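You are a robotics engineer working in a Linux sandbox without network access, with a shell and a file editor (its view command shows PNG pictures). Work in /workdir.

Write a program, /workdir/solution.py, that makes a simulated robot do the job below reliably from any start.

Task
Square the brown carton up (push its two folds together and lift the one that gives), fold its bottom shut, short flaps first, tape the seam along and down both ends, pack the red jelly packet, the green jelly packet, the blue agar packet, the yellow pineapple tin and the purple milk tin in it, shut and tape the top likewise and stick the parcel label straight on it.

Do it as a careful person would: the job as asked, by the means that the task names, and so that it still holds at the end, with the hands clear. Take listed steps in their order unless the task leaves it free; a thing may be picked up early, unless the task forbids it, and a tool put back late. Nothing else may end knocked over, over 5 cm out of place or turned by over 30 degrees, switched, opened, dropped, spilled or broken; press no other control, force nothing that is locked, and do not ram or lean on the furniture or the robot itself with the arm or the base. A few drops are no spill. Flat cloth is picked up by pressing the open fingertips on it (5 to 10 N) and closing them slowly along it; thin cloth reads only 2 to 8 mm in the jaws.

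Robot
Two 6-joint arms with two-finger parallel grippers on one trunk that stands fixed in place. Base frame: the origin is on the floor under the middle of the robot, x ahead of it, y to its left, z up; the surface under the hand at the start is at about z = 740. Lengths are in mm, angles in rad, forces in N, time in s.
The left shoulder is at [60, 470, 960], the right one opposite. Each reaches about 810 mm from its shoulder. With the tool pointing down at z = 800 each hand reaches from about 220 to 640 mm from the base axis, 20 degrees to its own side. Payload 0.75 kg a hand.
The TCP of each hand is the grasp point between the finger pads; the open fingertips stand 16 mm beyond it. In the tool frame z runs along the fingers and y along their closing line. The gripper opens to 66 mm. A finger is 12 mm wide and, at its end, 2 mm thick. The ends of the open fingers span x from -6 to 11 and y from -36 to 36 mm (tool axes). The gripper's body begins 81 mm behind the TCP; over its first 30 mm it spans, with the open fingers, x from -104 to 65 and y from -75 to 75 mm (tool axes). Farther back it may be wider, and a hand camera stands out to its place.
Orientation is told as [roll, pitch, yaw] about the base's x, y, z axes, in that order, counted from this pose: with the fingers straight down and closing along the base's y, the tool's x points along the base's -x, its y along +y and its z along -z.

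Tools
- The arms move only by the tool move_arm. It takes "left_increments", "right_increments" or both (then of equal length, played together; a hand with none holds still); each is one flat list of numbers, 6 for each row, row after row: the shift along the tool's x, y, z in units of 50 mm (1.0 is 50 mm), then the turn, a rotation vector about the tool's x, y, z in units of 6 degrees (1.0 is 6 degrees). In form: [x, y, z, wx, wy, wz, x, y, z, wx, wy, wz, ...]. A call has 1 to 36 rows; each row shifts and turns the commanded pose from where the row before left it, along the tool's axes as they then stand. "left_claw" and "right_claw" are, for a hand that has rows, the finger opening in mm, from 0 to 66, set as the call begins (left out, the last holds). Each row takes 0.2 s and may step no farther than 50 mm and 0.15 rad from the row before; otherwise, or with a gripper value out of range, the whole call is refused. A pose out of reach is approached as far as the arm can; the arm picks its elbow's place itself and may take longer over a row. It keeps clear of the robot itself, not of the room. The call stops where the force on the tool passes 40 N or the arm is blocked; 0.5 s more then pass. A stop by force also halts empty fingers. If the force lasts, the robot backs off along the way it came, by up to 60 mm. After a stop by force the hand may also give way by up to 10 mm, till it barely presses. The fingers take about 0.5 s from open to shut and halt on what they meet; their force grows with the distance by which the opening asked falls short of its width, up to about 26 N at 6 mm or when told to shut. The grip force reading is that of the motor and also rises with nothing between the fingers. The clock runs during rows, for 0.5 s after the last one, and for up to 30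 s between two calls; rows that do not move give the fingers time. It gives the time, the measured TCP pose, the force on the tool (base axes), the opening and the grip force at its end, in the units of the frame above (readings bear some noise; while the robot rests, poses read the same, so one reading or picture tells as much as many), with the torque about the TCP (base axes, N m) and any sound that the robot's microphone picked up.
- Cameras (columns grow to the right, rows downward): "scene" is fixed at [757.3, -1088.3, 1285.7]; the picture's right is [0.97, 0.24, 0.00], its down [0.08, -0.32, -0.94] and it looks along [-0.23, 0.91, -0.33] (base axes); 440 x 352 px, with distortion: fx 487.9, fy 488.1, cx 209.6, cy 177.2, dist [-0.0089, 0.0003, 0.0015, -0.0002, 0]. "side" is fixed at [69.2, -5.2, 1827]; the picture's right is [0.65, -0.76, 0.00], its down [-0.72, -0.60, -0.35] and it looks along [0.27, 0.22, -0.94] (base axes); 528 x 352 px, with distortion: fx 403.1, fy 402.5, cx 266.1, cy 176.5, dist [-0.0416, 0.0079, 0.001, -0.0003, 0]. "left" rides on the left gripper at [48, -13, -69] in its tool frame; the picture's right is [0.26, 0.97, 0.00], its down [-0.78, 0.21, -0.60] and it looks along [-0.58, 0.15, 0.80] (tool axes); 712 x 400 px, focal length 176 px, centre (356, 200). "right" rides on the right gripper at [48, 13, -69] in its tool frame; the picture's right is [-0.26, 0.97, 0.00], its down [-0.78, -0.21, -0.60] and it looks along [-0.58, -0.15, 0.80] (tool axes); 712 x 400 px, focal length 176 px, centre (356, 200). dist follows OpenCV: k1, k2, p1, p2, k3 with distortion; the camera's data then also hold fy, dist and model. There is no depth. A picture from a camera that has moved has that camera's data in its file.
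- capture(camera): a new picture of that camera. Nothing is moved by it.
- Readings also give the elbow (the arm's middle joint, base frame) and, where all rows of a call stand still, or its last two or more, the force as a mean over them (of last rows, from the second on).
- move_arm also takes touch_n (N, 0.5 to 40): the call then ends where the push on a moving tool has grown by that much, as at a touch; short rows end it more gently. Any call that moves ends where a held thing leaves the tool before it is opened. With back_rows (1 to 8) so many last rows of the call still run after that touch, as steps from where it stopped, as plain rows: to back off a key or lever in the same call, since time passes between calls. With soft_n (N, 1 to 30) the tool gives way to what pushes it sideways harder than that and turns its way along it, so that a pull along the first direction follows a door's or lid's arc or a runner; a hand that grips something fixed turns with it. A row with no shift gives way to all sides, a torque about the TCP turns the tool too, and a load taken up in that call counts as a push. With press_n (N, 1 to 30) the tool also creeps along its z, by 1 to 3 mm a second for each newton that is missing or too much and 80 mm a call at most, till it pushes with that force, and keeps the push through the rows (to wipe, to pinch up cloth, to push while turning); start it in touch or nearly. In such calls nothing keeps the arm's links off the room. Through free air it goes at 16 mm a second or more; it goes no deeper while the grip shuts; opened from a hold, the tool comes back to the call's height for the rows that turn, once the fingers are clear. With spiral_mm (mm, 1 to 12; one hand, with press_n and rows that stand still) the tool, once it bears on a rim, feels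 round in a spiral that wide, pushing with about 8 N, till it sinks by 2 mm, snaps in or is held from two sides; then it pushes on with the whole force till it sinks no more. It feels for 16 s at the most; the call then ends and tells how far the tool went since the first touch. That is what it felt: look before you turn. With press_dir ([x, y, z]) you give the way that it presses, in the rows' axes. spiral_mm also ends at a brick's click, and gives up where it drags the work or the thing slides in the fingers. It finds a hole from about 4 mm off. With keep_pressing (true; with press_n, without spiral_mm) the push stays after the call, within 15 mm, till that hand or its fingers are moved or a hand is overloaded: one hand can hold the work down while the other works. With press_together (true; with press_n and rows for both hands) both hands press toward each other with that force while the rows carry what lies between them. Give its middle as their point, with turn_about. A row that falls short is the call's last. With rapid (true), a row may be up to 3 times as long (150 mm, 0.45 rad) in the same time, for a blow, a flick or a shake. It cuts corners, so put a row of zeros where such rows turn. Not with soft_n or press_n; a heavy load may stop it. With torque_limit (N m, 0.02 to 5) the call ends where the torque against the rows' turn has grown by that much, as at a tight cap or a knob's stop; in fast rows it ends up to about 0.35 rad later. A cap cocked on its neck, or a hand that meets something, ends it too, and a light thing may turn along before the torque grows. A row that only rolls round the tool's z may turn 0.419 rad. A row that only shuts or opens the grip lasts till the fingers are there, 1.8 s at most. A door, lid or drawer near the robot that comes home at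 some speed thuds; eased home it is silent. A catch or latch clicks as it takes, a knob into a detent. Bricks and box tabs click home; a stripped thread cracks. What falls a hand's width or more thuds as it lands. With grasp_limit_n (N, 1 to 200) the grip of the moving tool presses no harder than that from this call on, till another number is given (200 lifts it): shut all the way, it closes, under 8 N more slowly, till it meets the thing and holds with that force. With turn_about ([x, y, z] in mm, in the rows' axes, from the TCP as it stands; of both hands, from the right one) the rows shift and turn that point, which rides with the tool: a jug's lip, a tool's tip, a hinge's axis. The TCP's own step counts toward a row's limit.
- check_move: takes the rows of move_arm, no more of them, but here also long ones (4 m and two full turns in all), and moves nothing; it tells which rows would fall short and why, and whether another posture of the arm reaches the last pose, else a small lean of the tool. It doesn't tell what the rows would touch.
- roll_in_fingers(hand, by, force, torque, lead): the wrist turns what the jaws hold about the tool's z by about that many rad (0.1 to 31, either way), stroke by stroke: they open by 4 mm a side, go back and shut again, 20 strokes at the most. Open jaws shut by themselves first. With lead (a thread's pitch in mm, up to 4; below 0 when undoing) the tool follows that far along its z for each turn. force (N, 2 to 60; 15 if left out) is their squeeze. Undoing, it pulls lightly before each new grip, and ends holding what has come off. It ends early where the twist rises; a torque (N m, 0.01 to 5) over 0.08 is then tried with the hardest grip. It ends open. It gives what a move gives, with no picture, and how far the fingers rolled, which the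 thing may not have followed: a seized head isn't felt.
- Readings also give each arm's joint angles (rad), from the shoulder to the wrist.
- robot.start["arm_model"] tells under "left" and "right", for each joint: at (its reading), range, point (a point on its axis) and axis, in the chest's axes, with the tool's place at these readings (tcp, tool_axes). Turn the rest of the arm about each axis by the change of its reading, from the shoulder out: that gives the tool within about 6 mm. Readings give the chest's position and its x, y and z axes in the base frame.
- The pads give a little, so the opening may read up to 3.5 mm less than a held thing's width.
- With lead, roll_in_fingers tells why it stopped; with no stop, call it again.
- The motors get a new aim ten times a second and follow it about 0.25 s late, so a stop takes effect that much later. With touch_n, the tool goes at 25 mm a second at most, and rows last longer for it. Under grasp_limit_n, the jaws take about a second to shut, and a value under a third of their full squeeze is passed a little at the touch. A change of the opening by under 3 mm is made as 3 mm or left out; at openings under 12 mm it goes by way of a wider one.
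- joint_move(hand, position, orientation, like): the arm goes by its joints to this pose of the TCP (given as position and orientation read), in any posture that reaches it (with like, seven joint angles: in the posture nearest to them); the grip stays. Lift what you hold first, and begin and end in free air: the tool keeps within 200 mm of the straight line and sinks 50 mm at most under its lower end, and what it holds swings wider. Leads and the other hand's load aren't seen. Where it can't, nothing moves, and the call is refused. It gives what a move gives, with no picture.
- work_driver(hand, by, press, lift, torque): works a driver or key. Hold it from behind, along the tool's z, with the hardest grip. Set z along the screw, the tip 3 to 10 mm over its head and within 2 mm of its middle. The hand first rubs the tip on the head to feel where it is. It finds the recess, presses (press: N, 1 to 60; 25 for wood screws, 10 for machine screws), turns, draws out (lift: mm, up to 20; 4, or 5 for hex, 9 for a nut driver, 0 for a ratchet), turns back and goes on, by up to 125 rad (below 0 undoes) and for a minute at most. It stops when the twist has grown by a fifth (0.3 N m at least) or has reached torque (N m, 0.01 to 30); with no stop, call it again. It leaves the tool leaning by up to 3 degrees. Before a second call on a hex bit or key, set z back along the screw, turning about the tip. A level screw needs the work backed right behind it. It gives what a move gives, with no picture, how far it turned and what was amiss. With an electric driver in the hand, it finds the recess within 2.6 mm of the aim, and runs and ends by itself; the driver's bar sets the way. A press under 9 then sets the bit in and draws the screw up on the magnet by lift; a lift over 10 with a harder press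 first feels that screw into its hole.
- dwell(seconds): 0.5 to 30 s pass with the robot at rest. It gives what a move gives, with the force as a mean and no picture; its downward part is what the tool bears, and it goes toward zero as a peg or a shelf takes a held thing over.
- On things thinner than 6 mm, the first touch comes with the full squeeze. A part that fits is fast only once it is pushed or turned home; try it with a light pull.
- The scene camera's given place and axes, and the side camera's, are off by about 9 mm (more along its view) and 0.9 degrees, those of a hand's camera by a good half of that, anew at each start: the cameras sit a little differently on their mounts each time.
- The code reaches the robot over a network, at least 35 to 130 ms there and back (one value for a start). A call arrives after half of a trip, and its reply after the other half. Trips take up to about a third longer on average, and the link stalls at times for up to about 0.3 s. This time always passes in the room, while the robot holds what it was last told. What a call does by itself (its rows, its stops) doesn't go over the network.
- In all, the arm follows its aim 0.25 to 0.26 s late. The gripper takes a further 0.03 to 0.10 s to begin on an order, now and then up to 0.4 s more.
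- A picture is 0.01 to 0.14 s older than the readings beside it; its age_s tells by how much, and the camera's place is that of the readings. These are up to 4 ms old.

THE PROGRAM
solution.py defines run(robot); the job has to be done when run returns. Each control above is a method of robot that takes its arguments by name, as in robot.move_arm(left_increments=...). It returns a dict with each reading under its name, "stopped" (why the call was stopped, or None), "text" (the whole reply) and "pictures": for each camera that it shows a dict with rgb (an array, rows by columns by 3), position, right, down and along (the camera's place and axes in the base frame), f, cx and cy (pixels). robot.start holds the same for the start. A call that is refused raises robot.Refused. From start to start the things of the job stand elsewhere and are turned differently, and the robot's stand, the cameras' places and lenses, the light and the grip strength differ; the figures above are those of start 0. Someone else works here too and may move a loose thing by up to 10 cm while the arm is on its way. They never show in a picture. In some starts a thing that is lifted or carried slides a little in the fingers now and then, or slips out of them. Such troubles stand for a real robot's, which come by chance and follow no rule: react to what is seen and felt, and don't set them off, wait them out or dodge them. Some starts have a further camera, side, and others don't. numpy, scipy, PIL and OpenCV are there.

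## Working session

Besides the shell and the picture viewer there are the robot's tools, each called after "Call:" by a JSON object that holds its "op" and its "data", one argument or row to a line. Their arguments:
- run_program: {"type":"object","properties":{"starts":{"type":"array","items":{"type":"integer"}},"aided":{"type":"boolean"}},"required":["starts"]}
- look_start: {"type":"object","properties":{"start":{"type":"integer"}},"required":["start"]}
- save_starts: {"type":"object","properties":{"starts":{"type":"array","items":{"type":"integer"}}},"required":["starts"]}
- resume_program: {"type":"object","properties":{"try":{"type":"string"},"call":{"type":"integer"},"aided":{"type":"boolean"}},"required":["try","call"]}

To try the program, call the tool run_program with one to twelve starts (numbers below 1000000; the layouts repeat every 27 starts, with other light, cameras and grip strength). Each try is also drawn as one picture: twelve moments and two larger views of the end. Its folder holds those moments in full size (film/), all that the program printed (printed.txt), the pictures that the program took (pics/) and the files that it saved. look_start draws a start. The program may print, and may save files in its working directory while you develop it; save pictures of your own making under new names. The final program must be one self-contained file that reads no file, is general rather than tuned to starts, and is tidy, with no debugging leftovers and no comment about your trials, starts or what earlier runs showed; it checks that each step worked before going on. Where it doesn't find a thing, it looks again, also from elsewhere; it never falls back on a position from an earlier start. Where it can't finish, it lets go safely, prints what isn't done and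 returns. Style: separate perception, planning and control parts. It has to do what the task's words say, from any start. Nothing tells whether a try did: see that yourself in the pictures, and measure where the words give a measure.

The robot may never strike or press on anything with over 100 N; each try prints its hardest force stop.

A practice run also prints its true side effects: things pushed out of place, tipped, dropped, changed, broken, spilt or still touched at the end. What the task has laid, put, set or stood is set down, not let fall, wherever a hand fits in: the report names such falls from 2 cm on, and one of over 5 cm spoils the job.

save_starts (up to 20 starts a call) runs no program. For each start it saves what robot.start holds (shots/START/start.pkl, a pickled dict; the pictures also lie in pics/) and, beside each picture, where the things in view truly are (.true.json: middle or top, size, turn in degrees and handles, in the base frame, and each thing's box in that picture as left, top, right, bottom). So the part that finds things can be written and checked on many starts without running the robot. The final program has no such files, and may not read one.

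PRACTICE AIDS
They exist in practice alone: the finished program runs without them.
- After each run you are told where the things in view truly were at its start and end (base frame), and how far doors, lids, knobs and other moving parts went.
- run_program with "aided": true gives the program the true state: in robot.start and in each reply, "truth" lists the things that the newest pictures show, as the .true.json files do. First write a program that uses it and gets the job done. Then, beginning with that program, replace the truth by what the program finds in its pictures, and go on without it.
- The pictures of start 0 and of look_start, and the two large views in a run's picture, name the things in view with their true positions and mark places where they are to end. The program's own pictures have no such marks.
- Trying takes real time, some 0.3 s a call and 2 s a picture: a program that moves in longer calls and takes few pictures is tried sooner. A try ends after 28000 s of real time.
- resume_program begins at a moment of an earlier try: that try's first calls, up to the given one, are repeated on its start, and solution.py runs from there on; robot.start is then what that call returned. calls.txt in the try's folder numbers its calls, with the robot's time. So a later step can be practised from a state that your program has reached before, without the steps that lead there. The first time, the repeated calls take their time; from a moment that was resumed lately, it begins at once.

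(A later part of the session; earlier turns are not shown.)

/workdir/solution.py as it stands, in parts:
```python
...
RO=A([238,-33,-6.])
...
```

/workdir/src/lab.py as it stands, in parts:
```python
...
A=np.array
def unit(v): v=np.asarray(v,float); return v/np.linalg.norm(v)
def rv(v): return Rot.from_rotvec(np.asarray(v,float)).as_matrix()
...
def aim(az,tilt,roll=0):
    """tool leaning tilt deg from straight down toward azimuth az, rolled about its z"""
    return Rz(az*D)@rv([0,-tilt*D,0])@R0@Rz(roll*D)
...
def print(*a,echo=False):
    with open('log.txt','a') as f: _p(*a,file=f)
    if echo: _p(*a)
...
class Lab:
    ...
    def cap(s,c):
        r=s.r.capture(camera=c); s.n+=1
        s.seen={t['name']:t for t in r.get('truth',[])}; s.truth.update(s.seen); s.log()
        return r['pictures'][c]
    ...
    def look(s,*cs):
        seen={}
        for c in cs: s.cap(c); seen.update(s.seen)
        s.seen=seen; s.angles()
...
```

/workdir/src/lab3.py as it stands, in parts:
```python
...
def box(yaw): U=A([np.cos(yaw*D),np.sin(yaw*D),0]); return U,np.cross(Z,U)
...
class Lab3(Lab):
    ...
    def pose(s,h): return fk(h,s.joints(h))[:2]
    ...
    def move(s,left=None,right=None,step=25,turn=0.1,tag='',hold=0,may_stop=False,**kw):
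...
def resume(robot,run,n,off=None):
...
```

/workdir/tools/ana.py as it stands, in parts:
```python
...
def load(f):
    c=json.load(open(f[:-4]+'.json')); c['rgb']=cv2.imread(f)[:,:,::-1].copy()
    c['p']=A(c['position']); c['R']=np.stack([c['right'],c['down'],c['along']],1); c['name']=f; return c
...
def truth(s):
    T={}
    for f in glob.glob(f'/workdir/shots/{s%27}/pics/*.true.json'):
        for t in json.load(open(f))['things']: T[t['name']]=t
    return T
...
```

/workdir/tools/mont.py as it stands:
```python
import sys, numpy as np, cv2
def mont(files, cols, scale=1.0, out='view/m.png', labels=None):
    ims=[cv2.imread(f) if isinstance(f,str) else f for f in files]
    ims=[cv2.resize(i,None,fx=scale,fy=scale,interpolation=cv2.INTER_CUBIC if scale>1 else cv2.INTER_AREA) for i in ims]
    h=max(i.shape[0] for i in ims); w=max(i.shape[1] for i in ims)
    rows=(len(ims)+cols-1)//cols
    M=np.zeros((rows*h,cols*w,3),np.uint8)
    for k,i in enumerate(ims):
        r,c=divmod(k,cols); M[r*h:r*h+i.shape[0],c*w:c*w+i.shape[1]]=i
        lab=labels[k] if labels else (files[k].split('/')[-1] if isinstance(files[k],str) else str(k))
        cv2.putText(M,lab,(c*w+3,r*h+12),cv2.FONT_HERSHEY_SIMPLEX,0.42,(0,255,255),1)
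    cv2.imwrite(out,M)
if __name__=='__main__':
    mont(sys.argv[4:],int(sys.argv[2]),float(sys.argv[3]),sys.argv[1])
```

```bash
cd /workdir; ls; ls runs | tail -5; cat exp/gun.py; echo ------; cat exp/g8.py; echo -----; cat src/lab3.py
```

```text
__pycache__
exp
pics
runs
shots
solution.py
src
start0
tools
view
038_start7
039_start7
040_start7
041_start7
042_start7
def gunpose(L,cam='scene'):
    """roller middle and gun axes in the right tool's frame"""
    L.look(cam)
    if DRY: return A([231,-33,0.]),0.
    g=L.truth['red tape gun']; p,R=L.pose('right'); c=R.T@(A(g['centre'])-p); h=R.T@(A(g['handles'][0])-p)
    a=unit((c-h)*[1,0,1]); ro=c+141*a+A([0,-50,0]); beta=np.arctan2(a[0],a[2])/D
    print('   gun: c',c,'h',h,'beta %.1f'%beta,'roller',ro,[(n,t) for n,t in L.seen.items() if 'tape' in n and 'gun' not in n])
    return ro,beta
RO=A([238,-33,-6.])
def stroke(L,C,yaw,pitch=97):
    U,V=box(yaw); L.point['right']=RO; L.com['right']=A([105,10,5.]); L.load['right']=4
    def at(u,z,lean,fu=0,fz=0,v=0):
        R=rv(lean*D*V)@aim(yaw+90,pitch); return (C+u*U+v*V+z*Z-R@RO,R,fu*U+fz*Z)
    def lk(*cams):
        L.seen={}; seen={}
        for c in cams: L.cap(c); seen.update(L.seen)
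        if DRY: return
        g=L.truth['red tape gun']; p,R=L.pose('right'); c=A(g['centre']); h=A(g['handles'][0]); d=c-h
        a=unit(rv(-np.arctan2(16.5,93)*-1*np.cross(unit(d),-U)/np.linalg.norm(np.cross(unit(d),-U))*-1)@d); b=unit(-U-a*(a@-U)); ro=c+141*a-50*b
        t=L.truth['brown carton']; U2,V2=box(t['yaw']); C2=A([*t['centre'][:2],0])+76.5*V2; B=A([U2,V2,Z]); x=B@(ro-C2); am=R@rv([0,7*D,0])[:,0]
        print('   roller',x,'lean %.1f (hand %.1f) side %.1f'%(np.arctan2(-a@U,-a[2])/D,np.arctan2(-am@U,-am[2])/D,np.arcsin(a@V)/D),'box',C2[:2],t['yaw'],t['tilt'],[seen[n]['now'] for n in seen if 'k bottom' in n or 'front bottom' in n],[t for n,t in seen.items() if 'tape' in n and 'gun' not in n],'T',A(L.last['right_wrist_torque'])@V)
    return at,lk
------
DRY=False
def job(robot):
    L=resume(robot,33,94)
    C=A([422,8,0.]); yaw=-52; U,V=box(yaw)
    def tip(u,v,z,az,tilt,F=(0,0)): R=aim(az,tilt); return (C+u*U+v*V+z*Z-R@A([0,0,16]),R,F[0]*V+F[1]*Z)
    L.move(left=[tip(40,0,918,-90,45,(0,-4)),tip(30,0,918,-108,50,(0,-4)),tip(30,0,914,-108,50,(0,-16))],step=4,turn=.05,left_claw=66)
    G=A([460,-365,740.]); a,b=box(10); G=G-17*b
    R=aim(10,0); p=G-90*a+33*Z
    L.move(right=[((380,-330,1000),aim(30,10)),(p+120*Z,R),(p+40*Z,R)],right_claw=50); L.move(right=(p,R),step=10)
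    L.claw('right',0,n=8,grasp_limit_n=200)
    L.load['right']=2
    def piv(x,z,pitch,d=13): R=aim(10,pitch); return (G+x*a+z*Z-R@A([0,0,d]),R)
    L.move(right=[piv(153-243*np.cos(t*D)-t*.6,243*np.sin(t*D)+20*np.cos(t*D),0) for t in (15,30,45,60,75)],step=15)
    L.load['right']=4
    L.move(right=[piv(0,275,0),piv(-60,275,-36)]); gunpose(L)
    L.load['right']=2
    L.move(right=[piv(-153+243*np.cos(t*D)-25*np.sin(t*D),243*np.sin(t*D)+33*np.cos(t*D),-36*(t/70)**2) for t in (68,55,40,25,12,0)],step=15); gunpose(L)
    L.load['right']=0
    L.claw('right',50,n=4); gunpose(L)
    L.move(right=piv(58,21,0,0),step=10); L.claw('right',0,n=8); gunpose(L)
    L.load['right']=2
    L.move(right=[piv(-153+211*np.cos(t*D)-13*np.sin(t*D),211*np.sin(t*D)+17*np.cos(t*D),max(0,t-45),3) for t in (15,30,45,60,75,90)],step=15)
    L.load['right']=4
    L.move(right=[piv(-100,260,45,3)]); gunpose(L); L.look('right')
-----
Z=A([0,0,1.]); HANDS=('left','right')
class Fault(Exception): pass
def box(yaw): U=A([np.cos(yaw*D),np.sin(yaw*D),0]); return U,np.cross(Z,U)
def path(P): return {h:[p[h] for p in P] for h in P[0]}
OFF7={'left':A([.42,-.32,.3,-.66,.14,-.1])*D,'right':A([.35,-.17,.51,-.34,-1.48,-.66])*D}
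class Lab3(Lab):
    def __init__(s,robot,off=None):
        s.r=robot; s.last=robot.start; s.n=0; s.off=off or OFF7
        s.truth={t['name']:t for t in robot.start.get('truth',[])}
        s.cmd,s.des,s.q,s.fs={},{},{},{}; s.load={h:0. for h in SH}; s.F={h:np.zeros(3) for h in SH}; s.point={h:np.zeros(3) for h in SH}; s.com={h:np.zeros(3) for h in SH}
        for h in SH: s.sync(h)
    def read(s,h): return A(s.last[h+'_position'],float),from_rpy(s.last[h+'_orientation'])
    def joints(s,h): return canon(h,s.last[h+'_joint angles'])+s.off[h]
    def pose(s,h): return fk(h,s.joints(h))[:2]
    def sync(s,h): s.cmd[h]=s.read(h); s.des[h]=s.pose(h); s.q[h]=s.joints(h); s.fs[h]=np.zeros(6); s.F[h]=np.zeros(3)
    def log(s):
        with open('state.pkl','ab') as f: pickle.dump((s.n,dict(s.cmd),dict({k:v for k,v in s.last.items() if k not in('pictures','truth')},des=s.des,fs=s.fs,q=s.q,load=s.load,F=s.F)),f)
    def show(s,tag,hs):
        r=s.last
        for h in hs:
            p,R=s.pose(h); c,C=s.des[h]
            print(f"#{s.n} {tag} {h[0]} p={np.round(p).astype(int)} e={p-c} er={lg(R@C.T)/D} F={np.round(r[h+'_force']).astype(int)} g={r[h+'_finger_gap']:.0f}/{r[h+'_finger_force']:.0f} q={np.round(s.joints(h),2).tolist()}", (r['stopped'] or '')[:90], *[f'{k}:{v}' for k,v in r.items() if 'sound' in k or 'hear' in k or 'microph' in k])
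    def aimat(s,h,q,f,F=None):
        c=q-s.off[h]+lead(h,q,f)
        R=fk(h,q)[1]; F=np.zeros(3) if F is None else F; W=s.load[h]*Z
        c=c+jac(h,q).T@np.r_[F+W,np.cross(R@s.point[h],F)+np.cross(R@s.com[h],W)]/1000/A([75,270,200,75,150,11.])
        return fk(h,c)[:2]
    def jm(s,h,p,R,flip=False,tag='jm'):
        q=ik(h,p,R,flip)
        if margin(q)<0: raise Fault(f'jm unreachable {h} {p} {q}')
        c=s.aimat(h,q,np.zeros(6))
        s.last=s.r.joint_move(hand=h,position=c[0].tolist(),orientation=rpy(c[1]),like=uncanon(h,q).tolist())
        s.n+=1; s.cmd[h]=c; s.des[h]=(A(p,float),R); s.q[h]=q; s.fs[h]=np.zeros(6); s.show(tag,[h]); s.log()
        if s.last['stopped']: raise Fault(s.last['stopped'])
    def move(s,left=None,right=None,step=25,turn=0.1,tag='',hold=0,may_stop=False,**kw):
        ways={h:([w] if isinstance(w,tuple) else list(w)) for h,w in (('left',left),('right',right)) if w is not None}
        m=max(len(w) for w in ways.values()); ways={h:w+[w[-1]]*(m-len(w)) for h,w in ways.items()}
        cnt=np.ones(m,int)
        for h,w in ways.items():
            p,R=s.des[h]
            for i,(q,Q,*_) in enumerate(w):
                cnt[i]=max(cnt[i],np.ceil(max(np.linalg.norm(A(q)-p)/step,np.linalg.norm(lg(R.T@Q))/turn)-1e-6)); p,R=A(q,float),Q
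        P={}
        for h,w in ways.items():
            p,R=s.des[h]; j=s.q[h]; f=s.fs[h]; P[h]=[]; F0=s.F[h]
            for (q,Q,*F),n in zip(w,cnt):
                F=A(F[0],float) if F else np.zeros(3); q=A(q,float); t=lg(R.T@Q)
                for k in range(1,n+1):
                    d=(p+(q-p)*k/n,R@rv(t*k/n)); j2=near(h,*d,j)
                    if margin(j2)<.02 or np.abs(j2-j).max()>.6 or j2[2]<.42: raise Fault(f'ik {h} {tag} {d[0]} {None if j2 is None else np.round(j2,2).tolist()} from {np.round(j,2).tolist()}')
                    f=np.clip(f+(j2-j)/.004,-1,1); j=j2
                    P[h].append((s.aimat(h,j,f,F0+(F-F0)*k/n),d,j,f))
                p,R,F0=q,Q,F
            s.F[h]=F0
            P[h]+=[P[h][-1]]*hold
        Q={h:[] for h in ways}; prev=dict(s.cmd)
        for i in range(len(P[h])):
            n=int(max(np.ceil(max(np.linalg.norm(P[g][i][0][0]-prev[g][0])/48,np.linalg.norm(lg(prev[g][1].T@P[g][i][0][1]))/.145,1e-3)) for g in ways))
            for g in ways:
                (p,R),(q,S)=prev[g],P[g][i][0]; t=lg(R.T@S); prev[g]=(q,S)
                Q[g]+=[((p+(q-p)*k/n,R@rv(t*k/n)),*P[g][i][1:]) for k in range(1,n+1)]
        P=Q; N=len(P[h])
        for a in range(0,N,36):
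            args=dict(kw)
            for h in ways:
                p,R=s.cmd[h]; inc=[]
                for (q,Q),*_ in P[h][a:a+36]:
                    inc+=list(R.T@(q-p)/50)+list(lg(R.T@Q)/(6*D)); p,R=q,Q
                args[h+'_increments']=[float(x) for x in inc]; s.cmd[h],s.des[h],s.q[h],s.fs[h]=P[h][a:a+36][-1]
            s.last=s.r.move_arm(**args); s.n+=1
            short=[l for l in s.last['text'].split('\n') if 'out of reach' in l]
            if short: s.show(tag,ways); raise Fault(str(short))
            if s.last['stopped']:
                s.show(tag,ways)
                for h in ways: s.sync(h)
                s.log()
                if may_stop: return s.last
                raise Fault(s.last['stopped'])
        s.show(tag,ways); s.log(); return s.last
    def claw(s,h,g,n=4,**kw): return s.move(**{h:(*s.des[h],s.F[h]),h+'_claw':g},hold=n-1,tag='claw',**kw)
    def by(s,h,d,**kw): return s.move(**{h:(s.des[h][0]+d,s.des[h][1])},**kw)
    def wait(s,t): s.last=s.r.dwell(seconds=t); s.n+=1; s.log()
def resume(robot,run,n,off=None):
    f=open(sorted(__import__('glob').glob(f'/workdir/runs/{run:03d}_*'))[0]+'/state.pkl','rb'); L=Lab3(robot,off)
    while True:
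        try: k,c,r=pickle.load(f)
        except EOFError: break
        if k<=n: L.cmd,L.des,L.fs,L.q=c,r['des'],r['fs'],r['q']; L.last=r; L.load=r.get('load',L.load); L.F=r.get('F',L.F)
    if 'load' not in L.last:
        for h in SH: L.q[h]=L.q[h]+L.off[h]; L.des[h]=fk(h,L.q[h])[:2]
    L.n=n; L.log(); return L
class Dry:
    """stands in for the robot so that a plan's reach can be checked offline"""
    def __init__(s,last): s.start=last; s.l=dict(last,text='',stopped=None,pictures={c:None for c in('left','right','scene','side')})
    def __getattr__(s,n): return lambda **k: s.l
def run(robot):
    try: job(robot)
    except Fault as e: print('FAULT',e,echo=True) if print is not _p else _p('FAULT',e)
```

```bash
cd /workdir; cat src/lab.py; echo -----; cat src/kin.py; echo -----; cat src/lead.py; cat tools/mk3.sh tools/lg.sh tools/vs.py
```

```text
import numpy as np, time, json, os, pickle
from scipy.spatial.transform import Rotation as Rot
np.set_printoptions(precision=1,suppress=True,linewidth=200)
R0=np.diag([-1.,1,-1]); D=np.pi/180
A=np.array
def unit(v): v=np.asarray(v,float); return v/np.linalg.norm(v)
def rv(v): return Rot.from_rotvec(np.asarray(v,float)).as_matrix()
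def lg(R): return Rot.from_matrix(R).as_rotvec()
def Rz(a): return rv([0,0,a])
def from_rpy(o): return Rot.from_euler('xyz',o).as_matrix()@R0
def rpy(R): return Rot.from_matrix(R@R0.T).as_euler('xyz').tolist()
def frame(z,y=None,x=None):
    z=unit(z)
    if y is not None: y=unit(A(y,float)-z*np.dot(y,z)); x=np.cross(y,z)
    else: x=unit(A(x,float)-z*np.dot(x,z)); y=np.cross(z,x)
    return np.stack([x,y,z],1)
def aim(az,tilt,roll=0):
    """tool leaning tilt deg from straight down toward azimuth az, rolled about its z"""
    return Rz(az*D)@rv([0,-tilt*D,0])@R0@Rz(roll*D)
_p=print
def print(*a,echo=False):
    with open('log.txt','a') as f: _p(*a,file=f)
    if echo: _p(*a)
if not os.getcwd().startswith('/workdir/runs'): print=_p
class Lab:
    def __init__(s,robot,cmd=None):
        s.r=robot; s.last=robot.start; s.n=0
        s.cmd={h:s.pose(h) for h in ('left','right')} if cmd is None else cmd
        s.truth={t['name']:t for t in robot.start.get('truth',[])}
    def pose(s,h): return A(s.last[h+'_position'],float),from_rpy(s.last[h+'_orientation'])
    def show(s,tag,hs):
        r=s.last
        for h in hs:
            p,R=s.pose(h); c,C=s.cmd[h]
            print(f"#{s.n} {tag} t={r['time']} {h[0]} p={p} e={p-c} er={lg(R@C.T)/D} F={A(r[h+'_force'])} g={r[h+'_finger_gap']}/{r[h+'_finger_force']} q={np.round(np.delete(r[h+'_joint angles'],2),2).tolist()}", (r['stopped'] or '')[:70], r.get('sound','') )
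    def rows(s,h,way,step,turn):
        p,R=s.cmd[h]; out=[]
        for q,Q in way:
            q=A(q,float); w=lg(R.T@Q)
            n=max(1,int(np.ceil(max(np.linalg.norm(q-p)/step,np.linalg.norm(w)/turn)-1e-6)))
            out.append((q,Q,n)); p,R=q,Q
        return out
    def move(s,left=None,right=None,step=25,turn=0.1,tag='',hold=0,**kw):
        ways={h:w for h,w in (('left',left),('right',right)) if w is not None}
        ways={h:([w] if isinstance(w,tuple) else list(w)) for h,w in ways.items()}
        m=max(len(w) for w in ways.values())
        ways={h:w+[w[-1]]*(m-len(w)) for h,w in ways.items()}
        seg={h:s.rows(h,w,step,turn) for h,w in ways.items()}
        P={h:[] for h in ways}
        for h in ways:
            p,R=s.cmd[h]
            for i in range(m):
                n=max(seg[g][i][2] for g in ways); q,Q,_=seg[h][i]; w=lg(R.T@Q)
                for k in range(1,n+1): P[h].append((p+(q-p)*k/n,R@rv(w*k/n)))
                p,R=q,Q
            P[h]+=[P[h][-1]]*hold
        N=len(next(iter(P.values())))
        for h in ways:
            mg=[max(margin(ik(h,*x)),margin(ik(h,*x,True))) for x in P[h]]
            if min(mg)<0: print('  !! unreachable',h,tag,int(np.argmin(mg)),'of',N,P[h][int(np.argmin(mg))][0])
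        for a in range(0,N,36):
            args=dict(kw)
            for h in ways:
                p,R=s.cmd[h]; inc=[]
                for q,Q in P[h][a:a+36]:
                    inc+=list(R.T@(q-p)/50)+list(lg(R.T@Q)/(6*D)); p,R=q,Q
                args[h+'_increments']=[float(x) for x in inc]; s.cmd[h]=(p,R)
            s.last=s.r.move_arm(**args); s.n+=1
            short=[k for k in s.last if 'out of reach' in k]
            if short:
                print('  !!',[l for l in s.last['text'].split('\n') if 'out of reach' in l])
                for k in short: s.cmd[k.split()[0]]=s.pose(k.split()[0])
            if s.last['stopped']:
                s.show(tag,ways)
                for h in ways: s.cmd[h]=s.pose(h)
                s.log(); return s.last
        s.show(tag,ways); s.log(); return s.last
    def log(s):
        with open('state.pkl','ab') as f: pickle.dump((s.n,s.cmd,{k:v for k,v in s.last.items() if k not in('pictures','truth')}),f)
    def jm(s,h,p,R,like=None,tag='jm'):
        kw={} if like is None else {'like':[float(x) for x in like]}
        try: s.last=s.r.joint_move(hand=h,position=[float(x) for x in p],orientation=rpy(R),**kw)
        except s.r.Refused as e: print('refused',h,p,e); return None
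        s.n+=1; s.cmd[h]=(A(p,float),R); s.show(tag,[h]); s.log(); return s.last
    def claw(s,h,g,n=4,**kw): return s.move(**{h:s.cmd[h],h+'_claw':g},hold=n-1,tag='claw',**kw)
    def cap(s,c):
        r=s.r.capture(camera=c); s.n+=1
        s.seen={t['name']:t for t in r.get('truth',[])}; s.truth.update(s.seen); s.log()
        return r['pictures'][c]
    def angles(s):
        print('   ',{n.replace('brown carton ',''):t['now'] for n,t in sorted(s.seen.items()) if 'now' in t},[(n,t['centre'],t['yaw'],t['tilt']) for n,t in s.seen.items() if n in('brown carton','red tape gun')])

    def settle(s,h,p,R,n=2,**kw):
        for i in range(n):
            m,M=s.pose(h); c,C=s.cmd[h]
            if np.linalg.norm(m-p)<1.5: break
            s.move(**{h:(c+(p-m),rv(lg(R@M.T))@C)},tag='settle',**kw)
    def look(s,*cs):
        seen={}
        for c in cs: s.cap(c); seen.update(s.seen)
        s.seen=seen; s.angles()
def resume(robot,run,n):
    f=open([p for p in __import__('glob').glob(f'/workdir/runs/{run:03d}_*')][0]+'/state.pkl','rb'); cmd=None
    while True:
        try: k,c,r=pickle.load(f)
        except EOFError: break
        if k<=n: cmd=c
    L=Lab(robot,cmd); L.n=n; L.log(); return L
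-----
SH={'left':A([60.,470,960]),'right':A([60.,-470,960])}
LO=A([-3.054,-1.815,0.035,-3.054,-1.832,-3.054]); HI=A([3.054,1.2217,3.106,3.054,2.199,3.054])
RC=A([[0,0,1.],[0,1,0],[-1,0,0]])
def Ry(a): return rv([0,a,0])
def Rx(a): return rv([a,0,0])
def canon(h,q7):
    q=np.delete(A(q7,float),2)
    return q*(A([-1,1,1,-1,1,-1]) if h=='left' else 1)
def uncanon(h,q): return np.insert(A(q)*(A([-1,1,1,-1,1,-1]) if h=='left' else 1),2,0.)
def fk(h,q):
    a,s,e,r,p,w=q
    B=Rz(a); el=SH[h]+B@A([305.9*np.sin(s+.196),0,305.9*np.cos(s+.196)])
    F=B@Ry(s+e-np.pi/2); wr=el+300*F[:,0]
    R=F@Rx(r)@Ry(p)@Rx(w)@RC
    return wr+199.8*R[:,2],R,el,wr
def ik(h,p,R,flip=False):
    d=A(p,float)-199.8*R[:,2]-SH[h]; a=np.arctan2(d[1],d[0]); rr=np.hypot(d[0],d[1]); L=np.linalg.norm(d)
    c=(L*L-305.9**2-300**2)/(2*305.9*300)
    if abs(c)>1: return None
    b=np.arccos(c); s=np.arctan2(rr,d[2])-np.arctan2(300*np.sin(b),305.9+300*np.cos(b))-.196; e=b+.196
    M=(Rz(a)@Ry(s+e-np.pi/2)).T@R@RC.T
    pit=np.arccos(np.clip(M[0,0],-1,1))*(-1 if flip else 1); sg=np.sign(pit) or 1
    r=np.arctan2(sg*M[1,0],-sg*M[2,0]); w=np.arctan2(sg*M[0,1],sg*M[0,2])
    return A([a,s,e,r,pit,w])
def margin(q): return -1 if q is None else float(min((q-LO).min(),(HI-q).min()))
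def jac(h,q):
    a,s,e,r,p,w=q; tcp,R,el,wr=fk(h,q); B=Rz(a); F=B@Ry(s+e-np.pi/2)
    ax=[A([0,0,1.]),B[:,1],B[:,1],F[:,0],(F@Rx(r))[:,1],R[:,2]]; pt=[SH[h],SH[h],el,wr,wr,wr]
    return A([np.r_[np.cross(x,tcp-o),x] for x,o in zip(ax,pt)]).T
-----
def lead(h,q,s):
    p,R,el,wr=fk(h,q); ax=jac(h,q)[3:].T; ua=np.sin(q[1]+.196); fa=np.cos(q[1]+q[2]-np.pi/2)
    gz=ax@np.cross(R[:,2],[0,0,-1.]); gx=ax@np.cross(R[:,0],[0,0,-1.])
    sag=A([0,-17.3*ua-8.9*fa-3.4*gz[1],-6.9*fa-4.9*gz[2],-6.8*gz[3]+3.4*gx[3],-4.2*gz[4]+2*gx[4],0])
    fr=A([2,6.5+13*abs(ua),7+2*gz[2],3.5,3.5,3.5])
    return (sag+fr*s)/1000
def near(h,p,R,q0):
    c=[q for q in (ik(h,p,R),ik(h,p,R,True)) if q is not None]
    if not c: return None
    return min(c,key=lambda q:np.abs(q-q0).sum())
#!/bin/bash
# builds solution.py from the lab parts and dry-runs it for reach
cd /workdir; cat src/lab.py src/kin.py src/lead.py src/lab3.py "$@" > solution.py
mkdir -p /tmp/dry; cd /tmp/dry; python3 - <<'P' | grep -v '^#\|^ *{' | cut -c1-300
import pickle
exec(open('/workdir/solution.py').read())
DRY=True
run(Dry(pickle.load(open('/workdir/shots/7/start.pkl','rb')))); print('dry done')
P
#!/bin/bash
d=$(ls -d /workdir/runs/* | tail -1); cat $d/log.txt | sed -e 's/ q=\[[^]]*\]//' -e 's/ er=\[[^]]*\]//' -e "s/'//g" -e 's/ bottom flap/B/g' -e 's/ top flap/T/g' -e 's/ wall/W/g' -e 's/\.0\b//g' -e 's/  */ /g' -e 's/brown carton/C/g' -e 's/red tape gun/G/' -e 's/[a-z]*[BT]: -\?0\(\.[0-9]\)\?\(, \|}\)//g' -e 's/backW: [0-9.]*, \(.*\(leftW\|rightW\)\)/\1/' -e 's/leftW: [0-9.]*, \(.*rightW\)/\1/'
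import cv2,sys,glob,numpy as np
sys.path.insert(0,'/workdir/tools')
from mont import mont
# usage: vs.py run cam last cols scale [x0 y0 x1 y1]
a=sys.argv; d=sorted(glob.glob(f'/workdir/runs/{int(a[1]):03d}_*'))[0]
fs=sorted(glob.glob(f'{d}/pics/*{a[2]}.png'))[-int(a[3]):]
c=[int(x) for x in a[6:10]] or [0,0,999,999]
mont([cv2.imread(f)[c[1]:c[3],c[0]:c[2]] for f in fs],int(a[4]),float(a[5]),'/workdir/view/a.png',[f.split('/')[-1][:3] for f in fs])
```

Call:
{"op": "resume_program", "data": {
  "try": "033_start7",
  "call": 94,
  "aided": true
}}

```text
start 7: the program ran to its end; ended at 161 s after 18 calls; force stops 0; side effects: pc carton back bottom is still touched; pc carton front bottom is still touched; pc gun is still touched; picture: runs/043_start7/film.png
truly, at the start (base frame, mm): brown carton middle [440.0, -13.0, 742.0], turned -96.0 degrees; red jelly packet middle [299.0, 198.0, 755.0], turned -99.0 degrees; brown carton inside top [401.0, -9.0, 818.0], turned -96.0 degrees; green jelly packet middle [414.0, 221.0, 755.0], turned -92.0 degrees; blue agar packet middle [407.0, 323.0, 752.0], turned -88.0 degrees; yellow pineapple tin middle [320.0, 332.0, 758.0], turned -97.0 degrees; purple milk tin middle [369.0, -496.0, 757.0], turned -90.0 degrees; parcel label middle [583.0, 287.0, 815.0], turned -105.0 degrees; brown carton back bottom flap middle [341.0, -153.0, 751.0], turned to 0.0 degrees (shut 90.0, open 0.0); brown carton front bottom flap middle [357.0, -4.0, 742.0], turned to 0.0 degrees (shut 90.0, open 0.0); brown carton left bottom flap middle [364.0, 26.0, 748.0], turned to 0.0 degrees (shut 90.0, open 0.0); brown carton back wall middle [425.0, -162.0, 751.0], turned to 178.0 degrees (shut 90.0, open 0.0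); brown carton right bottom flap middle [342.0, -183.0, 744.0], turned to -0.0 degrees (shut 90.0, open 0.0); brown carton left wall middle [444.0, 17.0, 748.0], turned to 2.0 degrees (shut 90.0, open 0.0); brown carton right wall middle [421.0, -192.0, 744.0], turned to 2.0 degrees (shut 90.0, open 0.0); brown carton back top flap middle [508.0, -171.0, 751.0], turned to 0.0 degrees (shut 90.0, open 0.0)
truly, at the end (base frame, mm): brown carton middle [361.0, -39.0, 861.0], turned -52.0 degrees; red jelly packet middle [299.0, 198.0, 755.0], turned -99.0 degrees; brown carton inside top [422.0, 8.0, 901.0], turned -52.0 degrees; green jelly packet middle [414.0, 221.0, 755.0], turned -92.0 degrees; yellow pineapple tin middle [320.0, 332.0, 758.0], turned -97.0 degrees; purple milk tin middle [369.0, -496.0, 757.0], turned -90.0 degrees; parcel label middle [583.0, 287.0, 815.0], turned -105.0 degrees; brown carton back bottom flap middle [454.0, 30.0, 907.0], turned to 90.3 degrees (shut 90.0, open 0.0); brown carton right bottom flap middle [465.0, -46.0, 903.0], turned to 90.2 degrees (shut 90.0, open 0.0); brown carton front bottom flap middle [392.0, -15.0, 907.0], turned to 90.3 degrees (shut 90.0, open 0.0); red tape gun middle [346.0, -386.0, 935.0], turned -158.0 degrees; brown carton left bottom flap middle [380.0, 61.0, 903.0], turned to 90.3 degrees (shut 90.0, open 0.0); brown carton back wall middle [484.0, 54.0, 861.0], turned to 91.0 degrees (shut 90.0, open 0.0); brown carton right wall middle [489.0, -77.0, 861.0], turned to 89.0 degrees (shut 90.0, open 0.0); brown carton left wall middle [357.0, 92.0, 861.0], turned to 89.0 degrees (shut 90.0, open 0.0); brown carton right top flap middle [488.0, -77.0, 781.0], turned to -0.0 degrees (shut 90.0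, open 0.0)
truly, parts that move: brown carton back bottom flap turns from 90 (shut) to 0 (open) degrees: 0 at the start, 0 to 90.3 on the way, 90.3 at the end; brown carton front bottom flap turns from 90 (shut) to 0 (open) degrees: 0 at the start, 0 to 90.3 on the way, 90.3 at the end; brown carton left bottom flap turns from 90 (shut) to 0 (open) degrees: 0 at the start, 0 to 90.3 on the way, 90.3 at the end; brown carton back wall turns from 90 (shut) to 0 (open) degrees: 178 at the start, 90.9 to 178 on the way, 91 at the end; brown carton right bottom flap turns from 90 (shut) to 0 (open) degrees: -0 at the start, -0 to 90.2 on the way, 90.2 at the end; brown carton left wall turns from 90 (shut) to 0 (open) degrees: 2 at the start, 2 to 89.1 on the way, 89 at the end; brown carton right wall turns from 90 (shut) to 0 (open) degrees: 2 at the start, 2 to 89.1 on the way, 89 at the end; brown carton back top flap turns from 90 (shut) to 0 (open) degrees: 0 at the start, 0 to 1.4 on the way, 1.3 at the end
```

```bash
cd /workdir; tools/lg.sh | cut -c1-260; python3 tools/vs.py 43 scene 6 3 1.0
```

```text
#95 l p=[444 -7 926] e=[-0.6 -2.7 2.1] F=[-2 1 21] g=66/0 
#96 r p=[ 374 -399 812] e=[-0.5 -1.2 -1.4] F=[0 0 3] g=50/0 
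#97 r p=[ 374 -398 771] e=[-0.2 -1.1 -2.1] F=[0 0 3] g=50/0 
#98 claw r p=[ 375 -399 771] e=[ 0.5 -1.2 -2.4] F=[1 0 6] g=22/27 
#99 r p=[ 504 -376 992] e=[-3.6 -2. -1.1] F=[-9 -2 -8] g=22/26 
#100 r p=[ 409 -391 1025] e=[-2.3 0. -0.2] F=[-10 -1 -6] g=22/26 
 {backB: 90.3, frontB: 90.3, leftB: 90.2, rightB: 90.2, rightW: 89} [(C, [361, -39, 861], -52, 90), (G, [382, -378, 923], -170, 102)]
 gun: c [-38.7 17.2 97.8] h [-3.1 -0.5 11.7] beta -22.5 roller [-92.7 -32.8 228.1] []
#102 r p=[ 553 -368 789] e=[ 1.2 -1.9 3. ] F=[-10 -1 3] g=22/27 
 {backB: 90.3, backT: 1.3, frontB: 90.3, leftB: 90.2, rightB: 90.2, rightW: 89} [(C, [361, -39, 861], -52, 90), (G, [453, -370, 770], -169, 179)]
 gun: c [98.7 16. 18. ] h [ 5.2 -1.1 18. ] beta 90 roller [239.7 -34. 18.1] []
#104 claw r p=[ 555 -368 787] e=[ 3.4 -1.4 1.3] F=[-4 0 3] g=50/0 
 {backB: 90.3, backT: 1.3, frontB: 90.3, leftB: 90.2, rightB: 90.2, rightW: 89} [(C, [361, -39, 861], -52, 90), (G, [456, -371, 767], -169, 176)]
 gun: c [98.4 14.2 18.3] h [ 4.9 -1.7 26.2] beta 94.8 roller [238.9 -35.8 6.5] []
#106 r p=[ 523 -373 764] e=[ 2.4 -1.6 3.3] F=[10 2 -4] g=50/0 
#107 claw r p=[ 522 -373 765] e=[ 1.9 -1.7 3.6] F=[7 1 0] g=22/27 
 {backB: 90.3, backT: 1.3, frontB: 90.3, leftB: 90.3, rightB: 90.2, rightW: 89} [(C, [361, -39, 861], -52, 90), (G, [456, -370, 768], -169, 177)]
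 gun: c [64.2 15.1 -4.7] h [-29.3 -0.9 3.1] beta 94.8 roller [204.7 -34.9 -16.4] []
#109 r p=[ 299 -409 959] e=[2. 1.8 6.3] F=[1 0 6] g=22/26 
#110 r p=[ 362 -399 1001] e=[-0.9 0.6 -0.9] F=[-4 -1 -7] g=22/27 
 {backB: 90.3, frontB: 90.3, leftB: 90.3, rightB: 90.2, rightW: 89} [(C, [361, -39, 861], -52, 90), (G, [346, -386, 935], -158, 97)]
 gun: c [56.5 15.8 36.7] h [-18.3 1. -19.6] beta 53 roller [169.1 -34.2 121.6] []
 {backB: 90.3, frontB: 90.3, leftB: 90.3, rightB: 90.2, rightW: 89} [(C, [361, -39, 861], -52, 90), (G, [346, -386, 935], -158, 97)]
```

View /workdir/view/a.png

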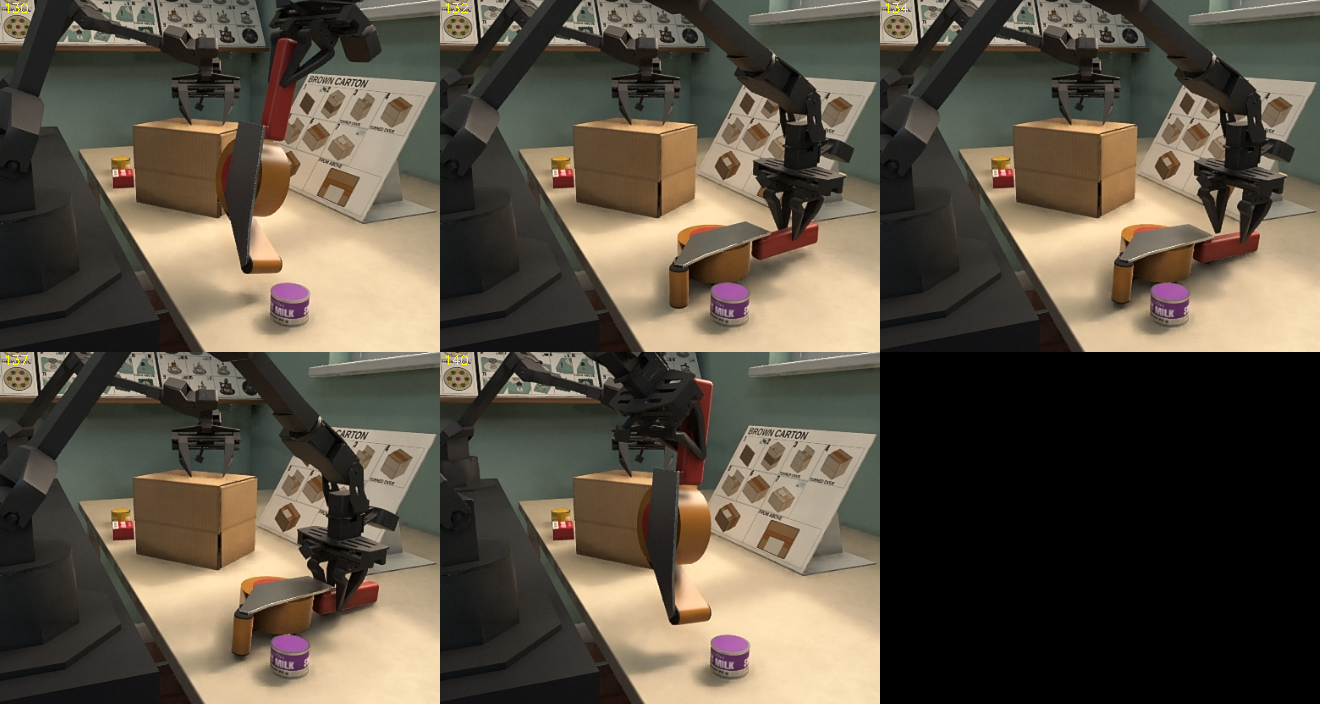

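```bash
cd /workdir; cat > exp/gun.py <<'E'
def gunpose(L,cam='scene'):
    """roller middle and gun axes in the right tool's frame"""
    L.look(cam)
    if DRY: return A([169,-34,122.]),53.
    g=L.truth['red tape gun']; p,R=L.pose('right'); c=R.T@(A(g['centre'])-p); h=R.T@(A(g['handles'][0])-p)
    a=unit((c-h)*[1,0,1]); ro=c+141*a+A([0,-50,0]); beta=np.arctan2(a[0],a[2])/D
    print('   gun: c',c,'h',h,'beta %.1f'%beta,'roller',ro,[(n,t) for n,t in L.seen.items() if 'tape' in n and 'gun' not in n])
    return ro,beta
def stroke(L,C,yaw,pitch=53,RO=A([169,-34,122.])):
    U,V=box(yaw); L.point['right']=RO; L.com['right']=A([56,10,37.]); L.load['right']=4
    def at(u,z,lean,fu=0,fz=0,v=0):
        R=rv(lean*D*V)@aim(yaw+90,pitch); return (C+u*U+v*V+z*Z-R@RO,R,fu*U+fz*Z)
    def lk(*cams):
        L.seen={}; seen={}
        for c in cams: L.cap(c); seen.update(L.seen)
        if DRY: return
        g=L.truth['red tape gun']; p,R=L.pose('right'); c=A(g['centre']); h=A(g['handles'][0]); d=c-h
        n=unit(np.cross(unit(d),R[:,1])); a=unit(rv(-np.arctan2(16.5,93)*n)@d); b=np.cross(n,a); ro=c+141*a-50*b
        t=L.truth['brown carton']; U2,V2=box(t['yaw']); C2=A([*t['centre'][:2],0])+76.5*V2; B=A([U2,V2,Z]); x=B@(ro-C2); am=R@A([np.sin(pitch*D),0,np.cos(pitch*D)])
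        print('   roller',x,'lean %.1f (hand %.1f) side %.1f'%(np.arctan2(-a@U,-a[2])/D,np.arctan2(-am@U,-am[2])/D,np.arcsin(a@V)/D),'box',C2[:2],t['yaw'],t['tilt'],[seen[n]['now'] for n in seen if 'k bottom' in n or 'front bottom' in n],[t for n,t in seen.items() if 'tape' in n and 'gun' not in n],'T',A(L.last['right_wrist_torque'])@V)
    return at,lk
E
cat > exp/g9.py <<'E'
DRY=False
def job(robot):
    L=resume(robot,43,112)
    C=A([422,8,0.]); yaw=-52; U,V=box(yaw)
    at,lk=stroke(L,C,yaw)
    L.move(right=[at(200,960,10,v=-130),at(-60,960,0,v=-130),at(-150,950,-10,v=-100),at(-160,900,-10,v=-40),at(-150,850,-10)]); lk('scene')
    L.move(right=at(-121,850,-10,fu=3),step=5,hold=4); lk('scene')
    L.move(right=at(-121,850,-10,fu=6),step=5,hold=4); lk('scene')
    L.move(right=at(-121,880,-10,fu=6),step=6); lk('scene')
    L.move(right=[at(-121,908,-10,fu=6)]+[at(-109-12*np.cos(t*D),908+12*np.sin(t*D),-10,fu=6*np.cos(t*D),fz=-6*np.sin(t*D)) for t in (30,60,90)]+[at(-80,920,0,fz=-6)],step=6); lk('scene','left')
E
tools/mk3.sh exp/gun.py exp/g9.py
```

```text
FAULT ik right  [ 231.9  144.6 1124.3] [1.51, 0.81, 0.35, -0.74, 1.39, 0.66] from [1.53, 0.72, 0.48, -0.76, 1.37, 0.7]
dry done
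```

```bash
cd /workdir; cat > exp/g9.py <<'E'
DRY=False
def job(robot):
    L=resume(robot,43,112)
    C=A([422,8,0.]); yaw=-52; U,V=box(yaw)
    at,lk=stroke(L,C,yaw)
    L.move(right=[at(200,960,10,v=-130),at(-30,945,15,v=-120),at(-90,940,18,v=-60),at(-140,935,18,v=-10),at(-140,890,10),at(-138,850,3)]); lk('scene')
    L.move(right=at(-121,850,0,fu=3),step=5,hold=4); lk('scene')
    L.move(right=at(-121,850,0,fu=6),step=5,hold=4); lk('scene')
    L.move(right=at(-121,880,3,fu=6),step=6); lk('scene')
    L.move(right=[at(-121,908,8,fu=6)]+[at(-109-12*np.cos(t*D),908+12*np.sin(t*D),8,fu=6*np.cos(t*D),fz=-6*np.sin(t*D)) for t in (30,60,90)]+[at(-80,920,5,fz=-6)],step=6); lk('scene','left')
E
tools/mk3.sh exp/gun.py exp/g9.py
```

```text
dry done
```

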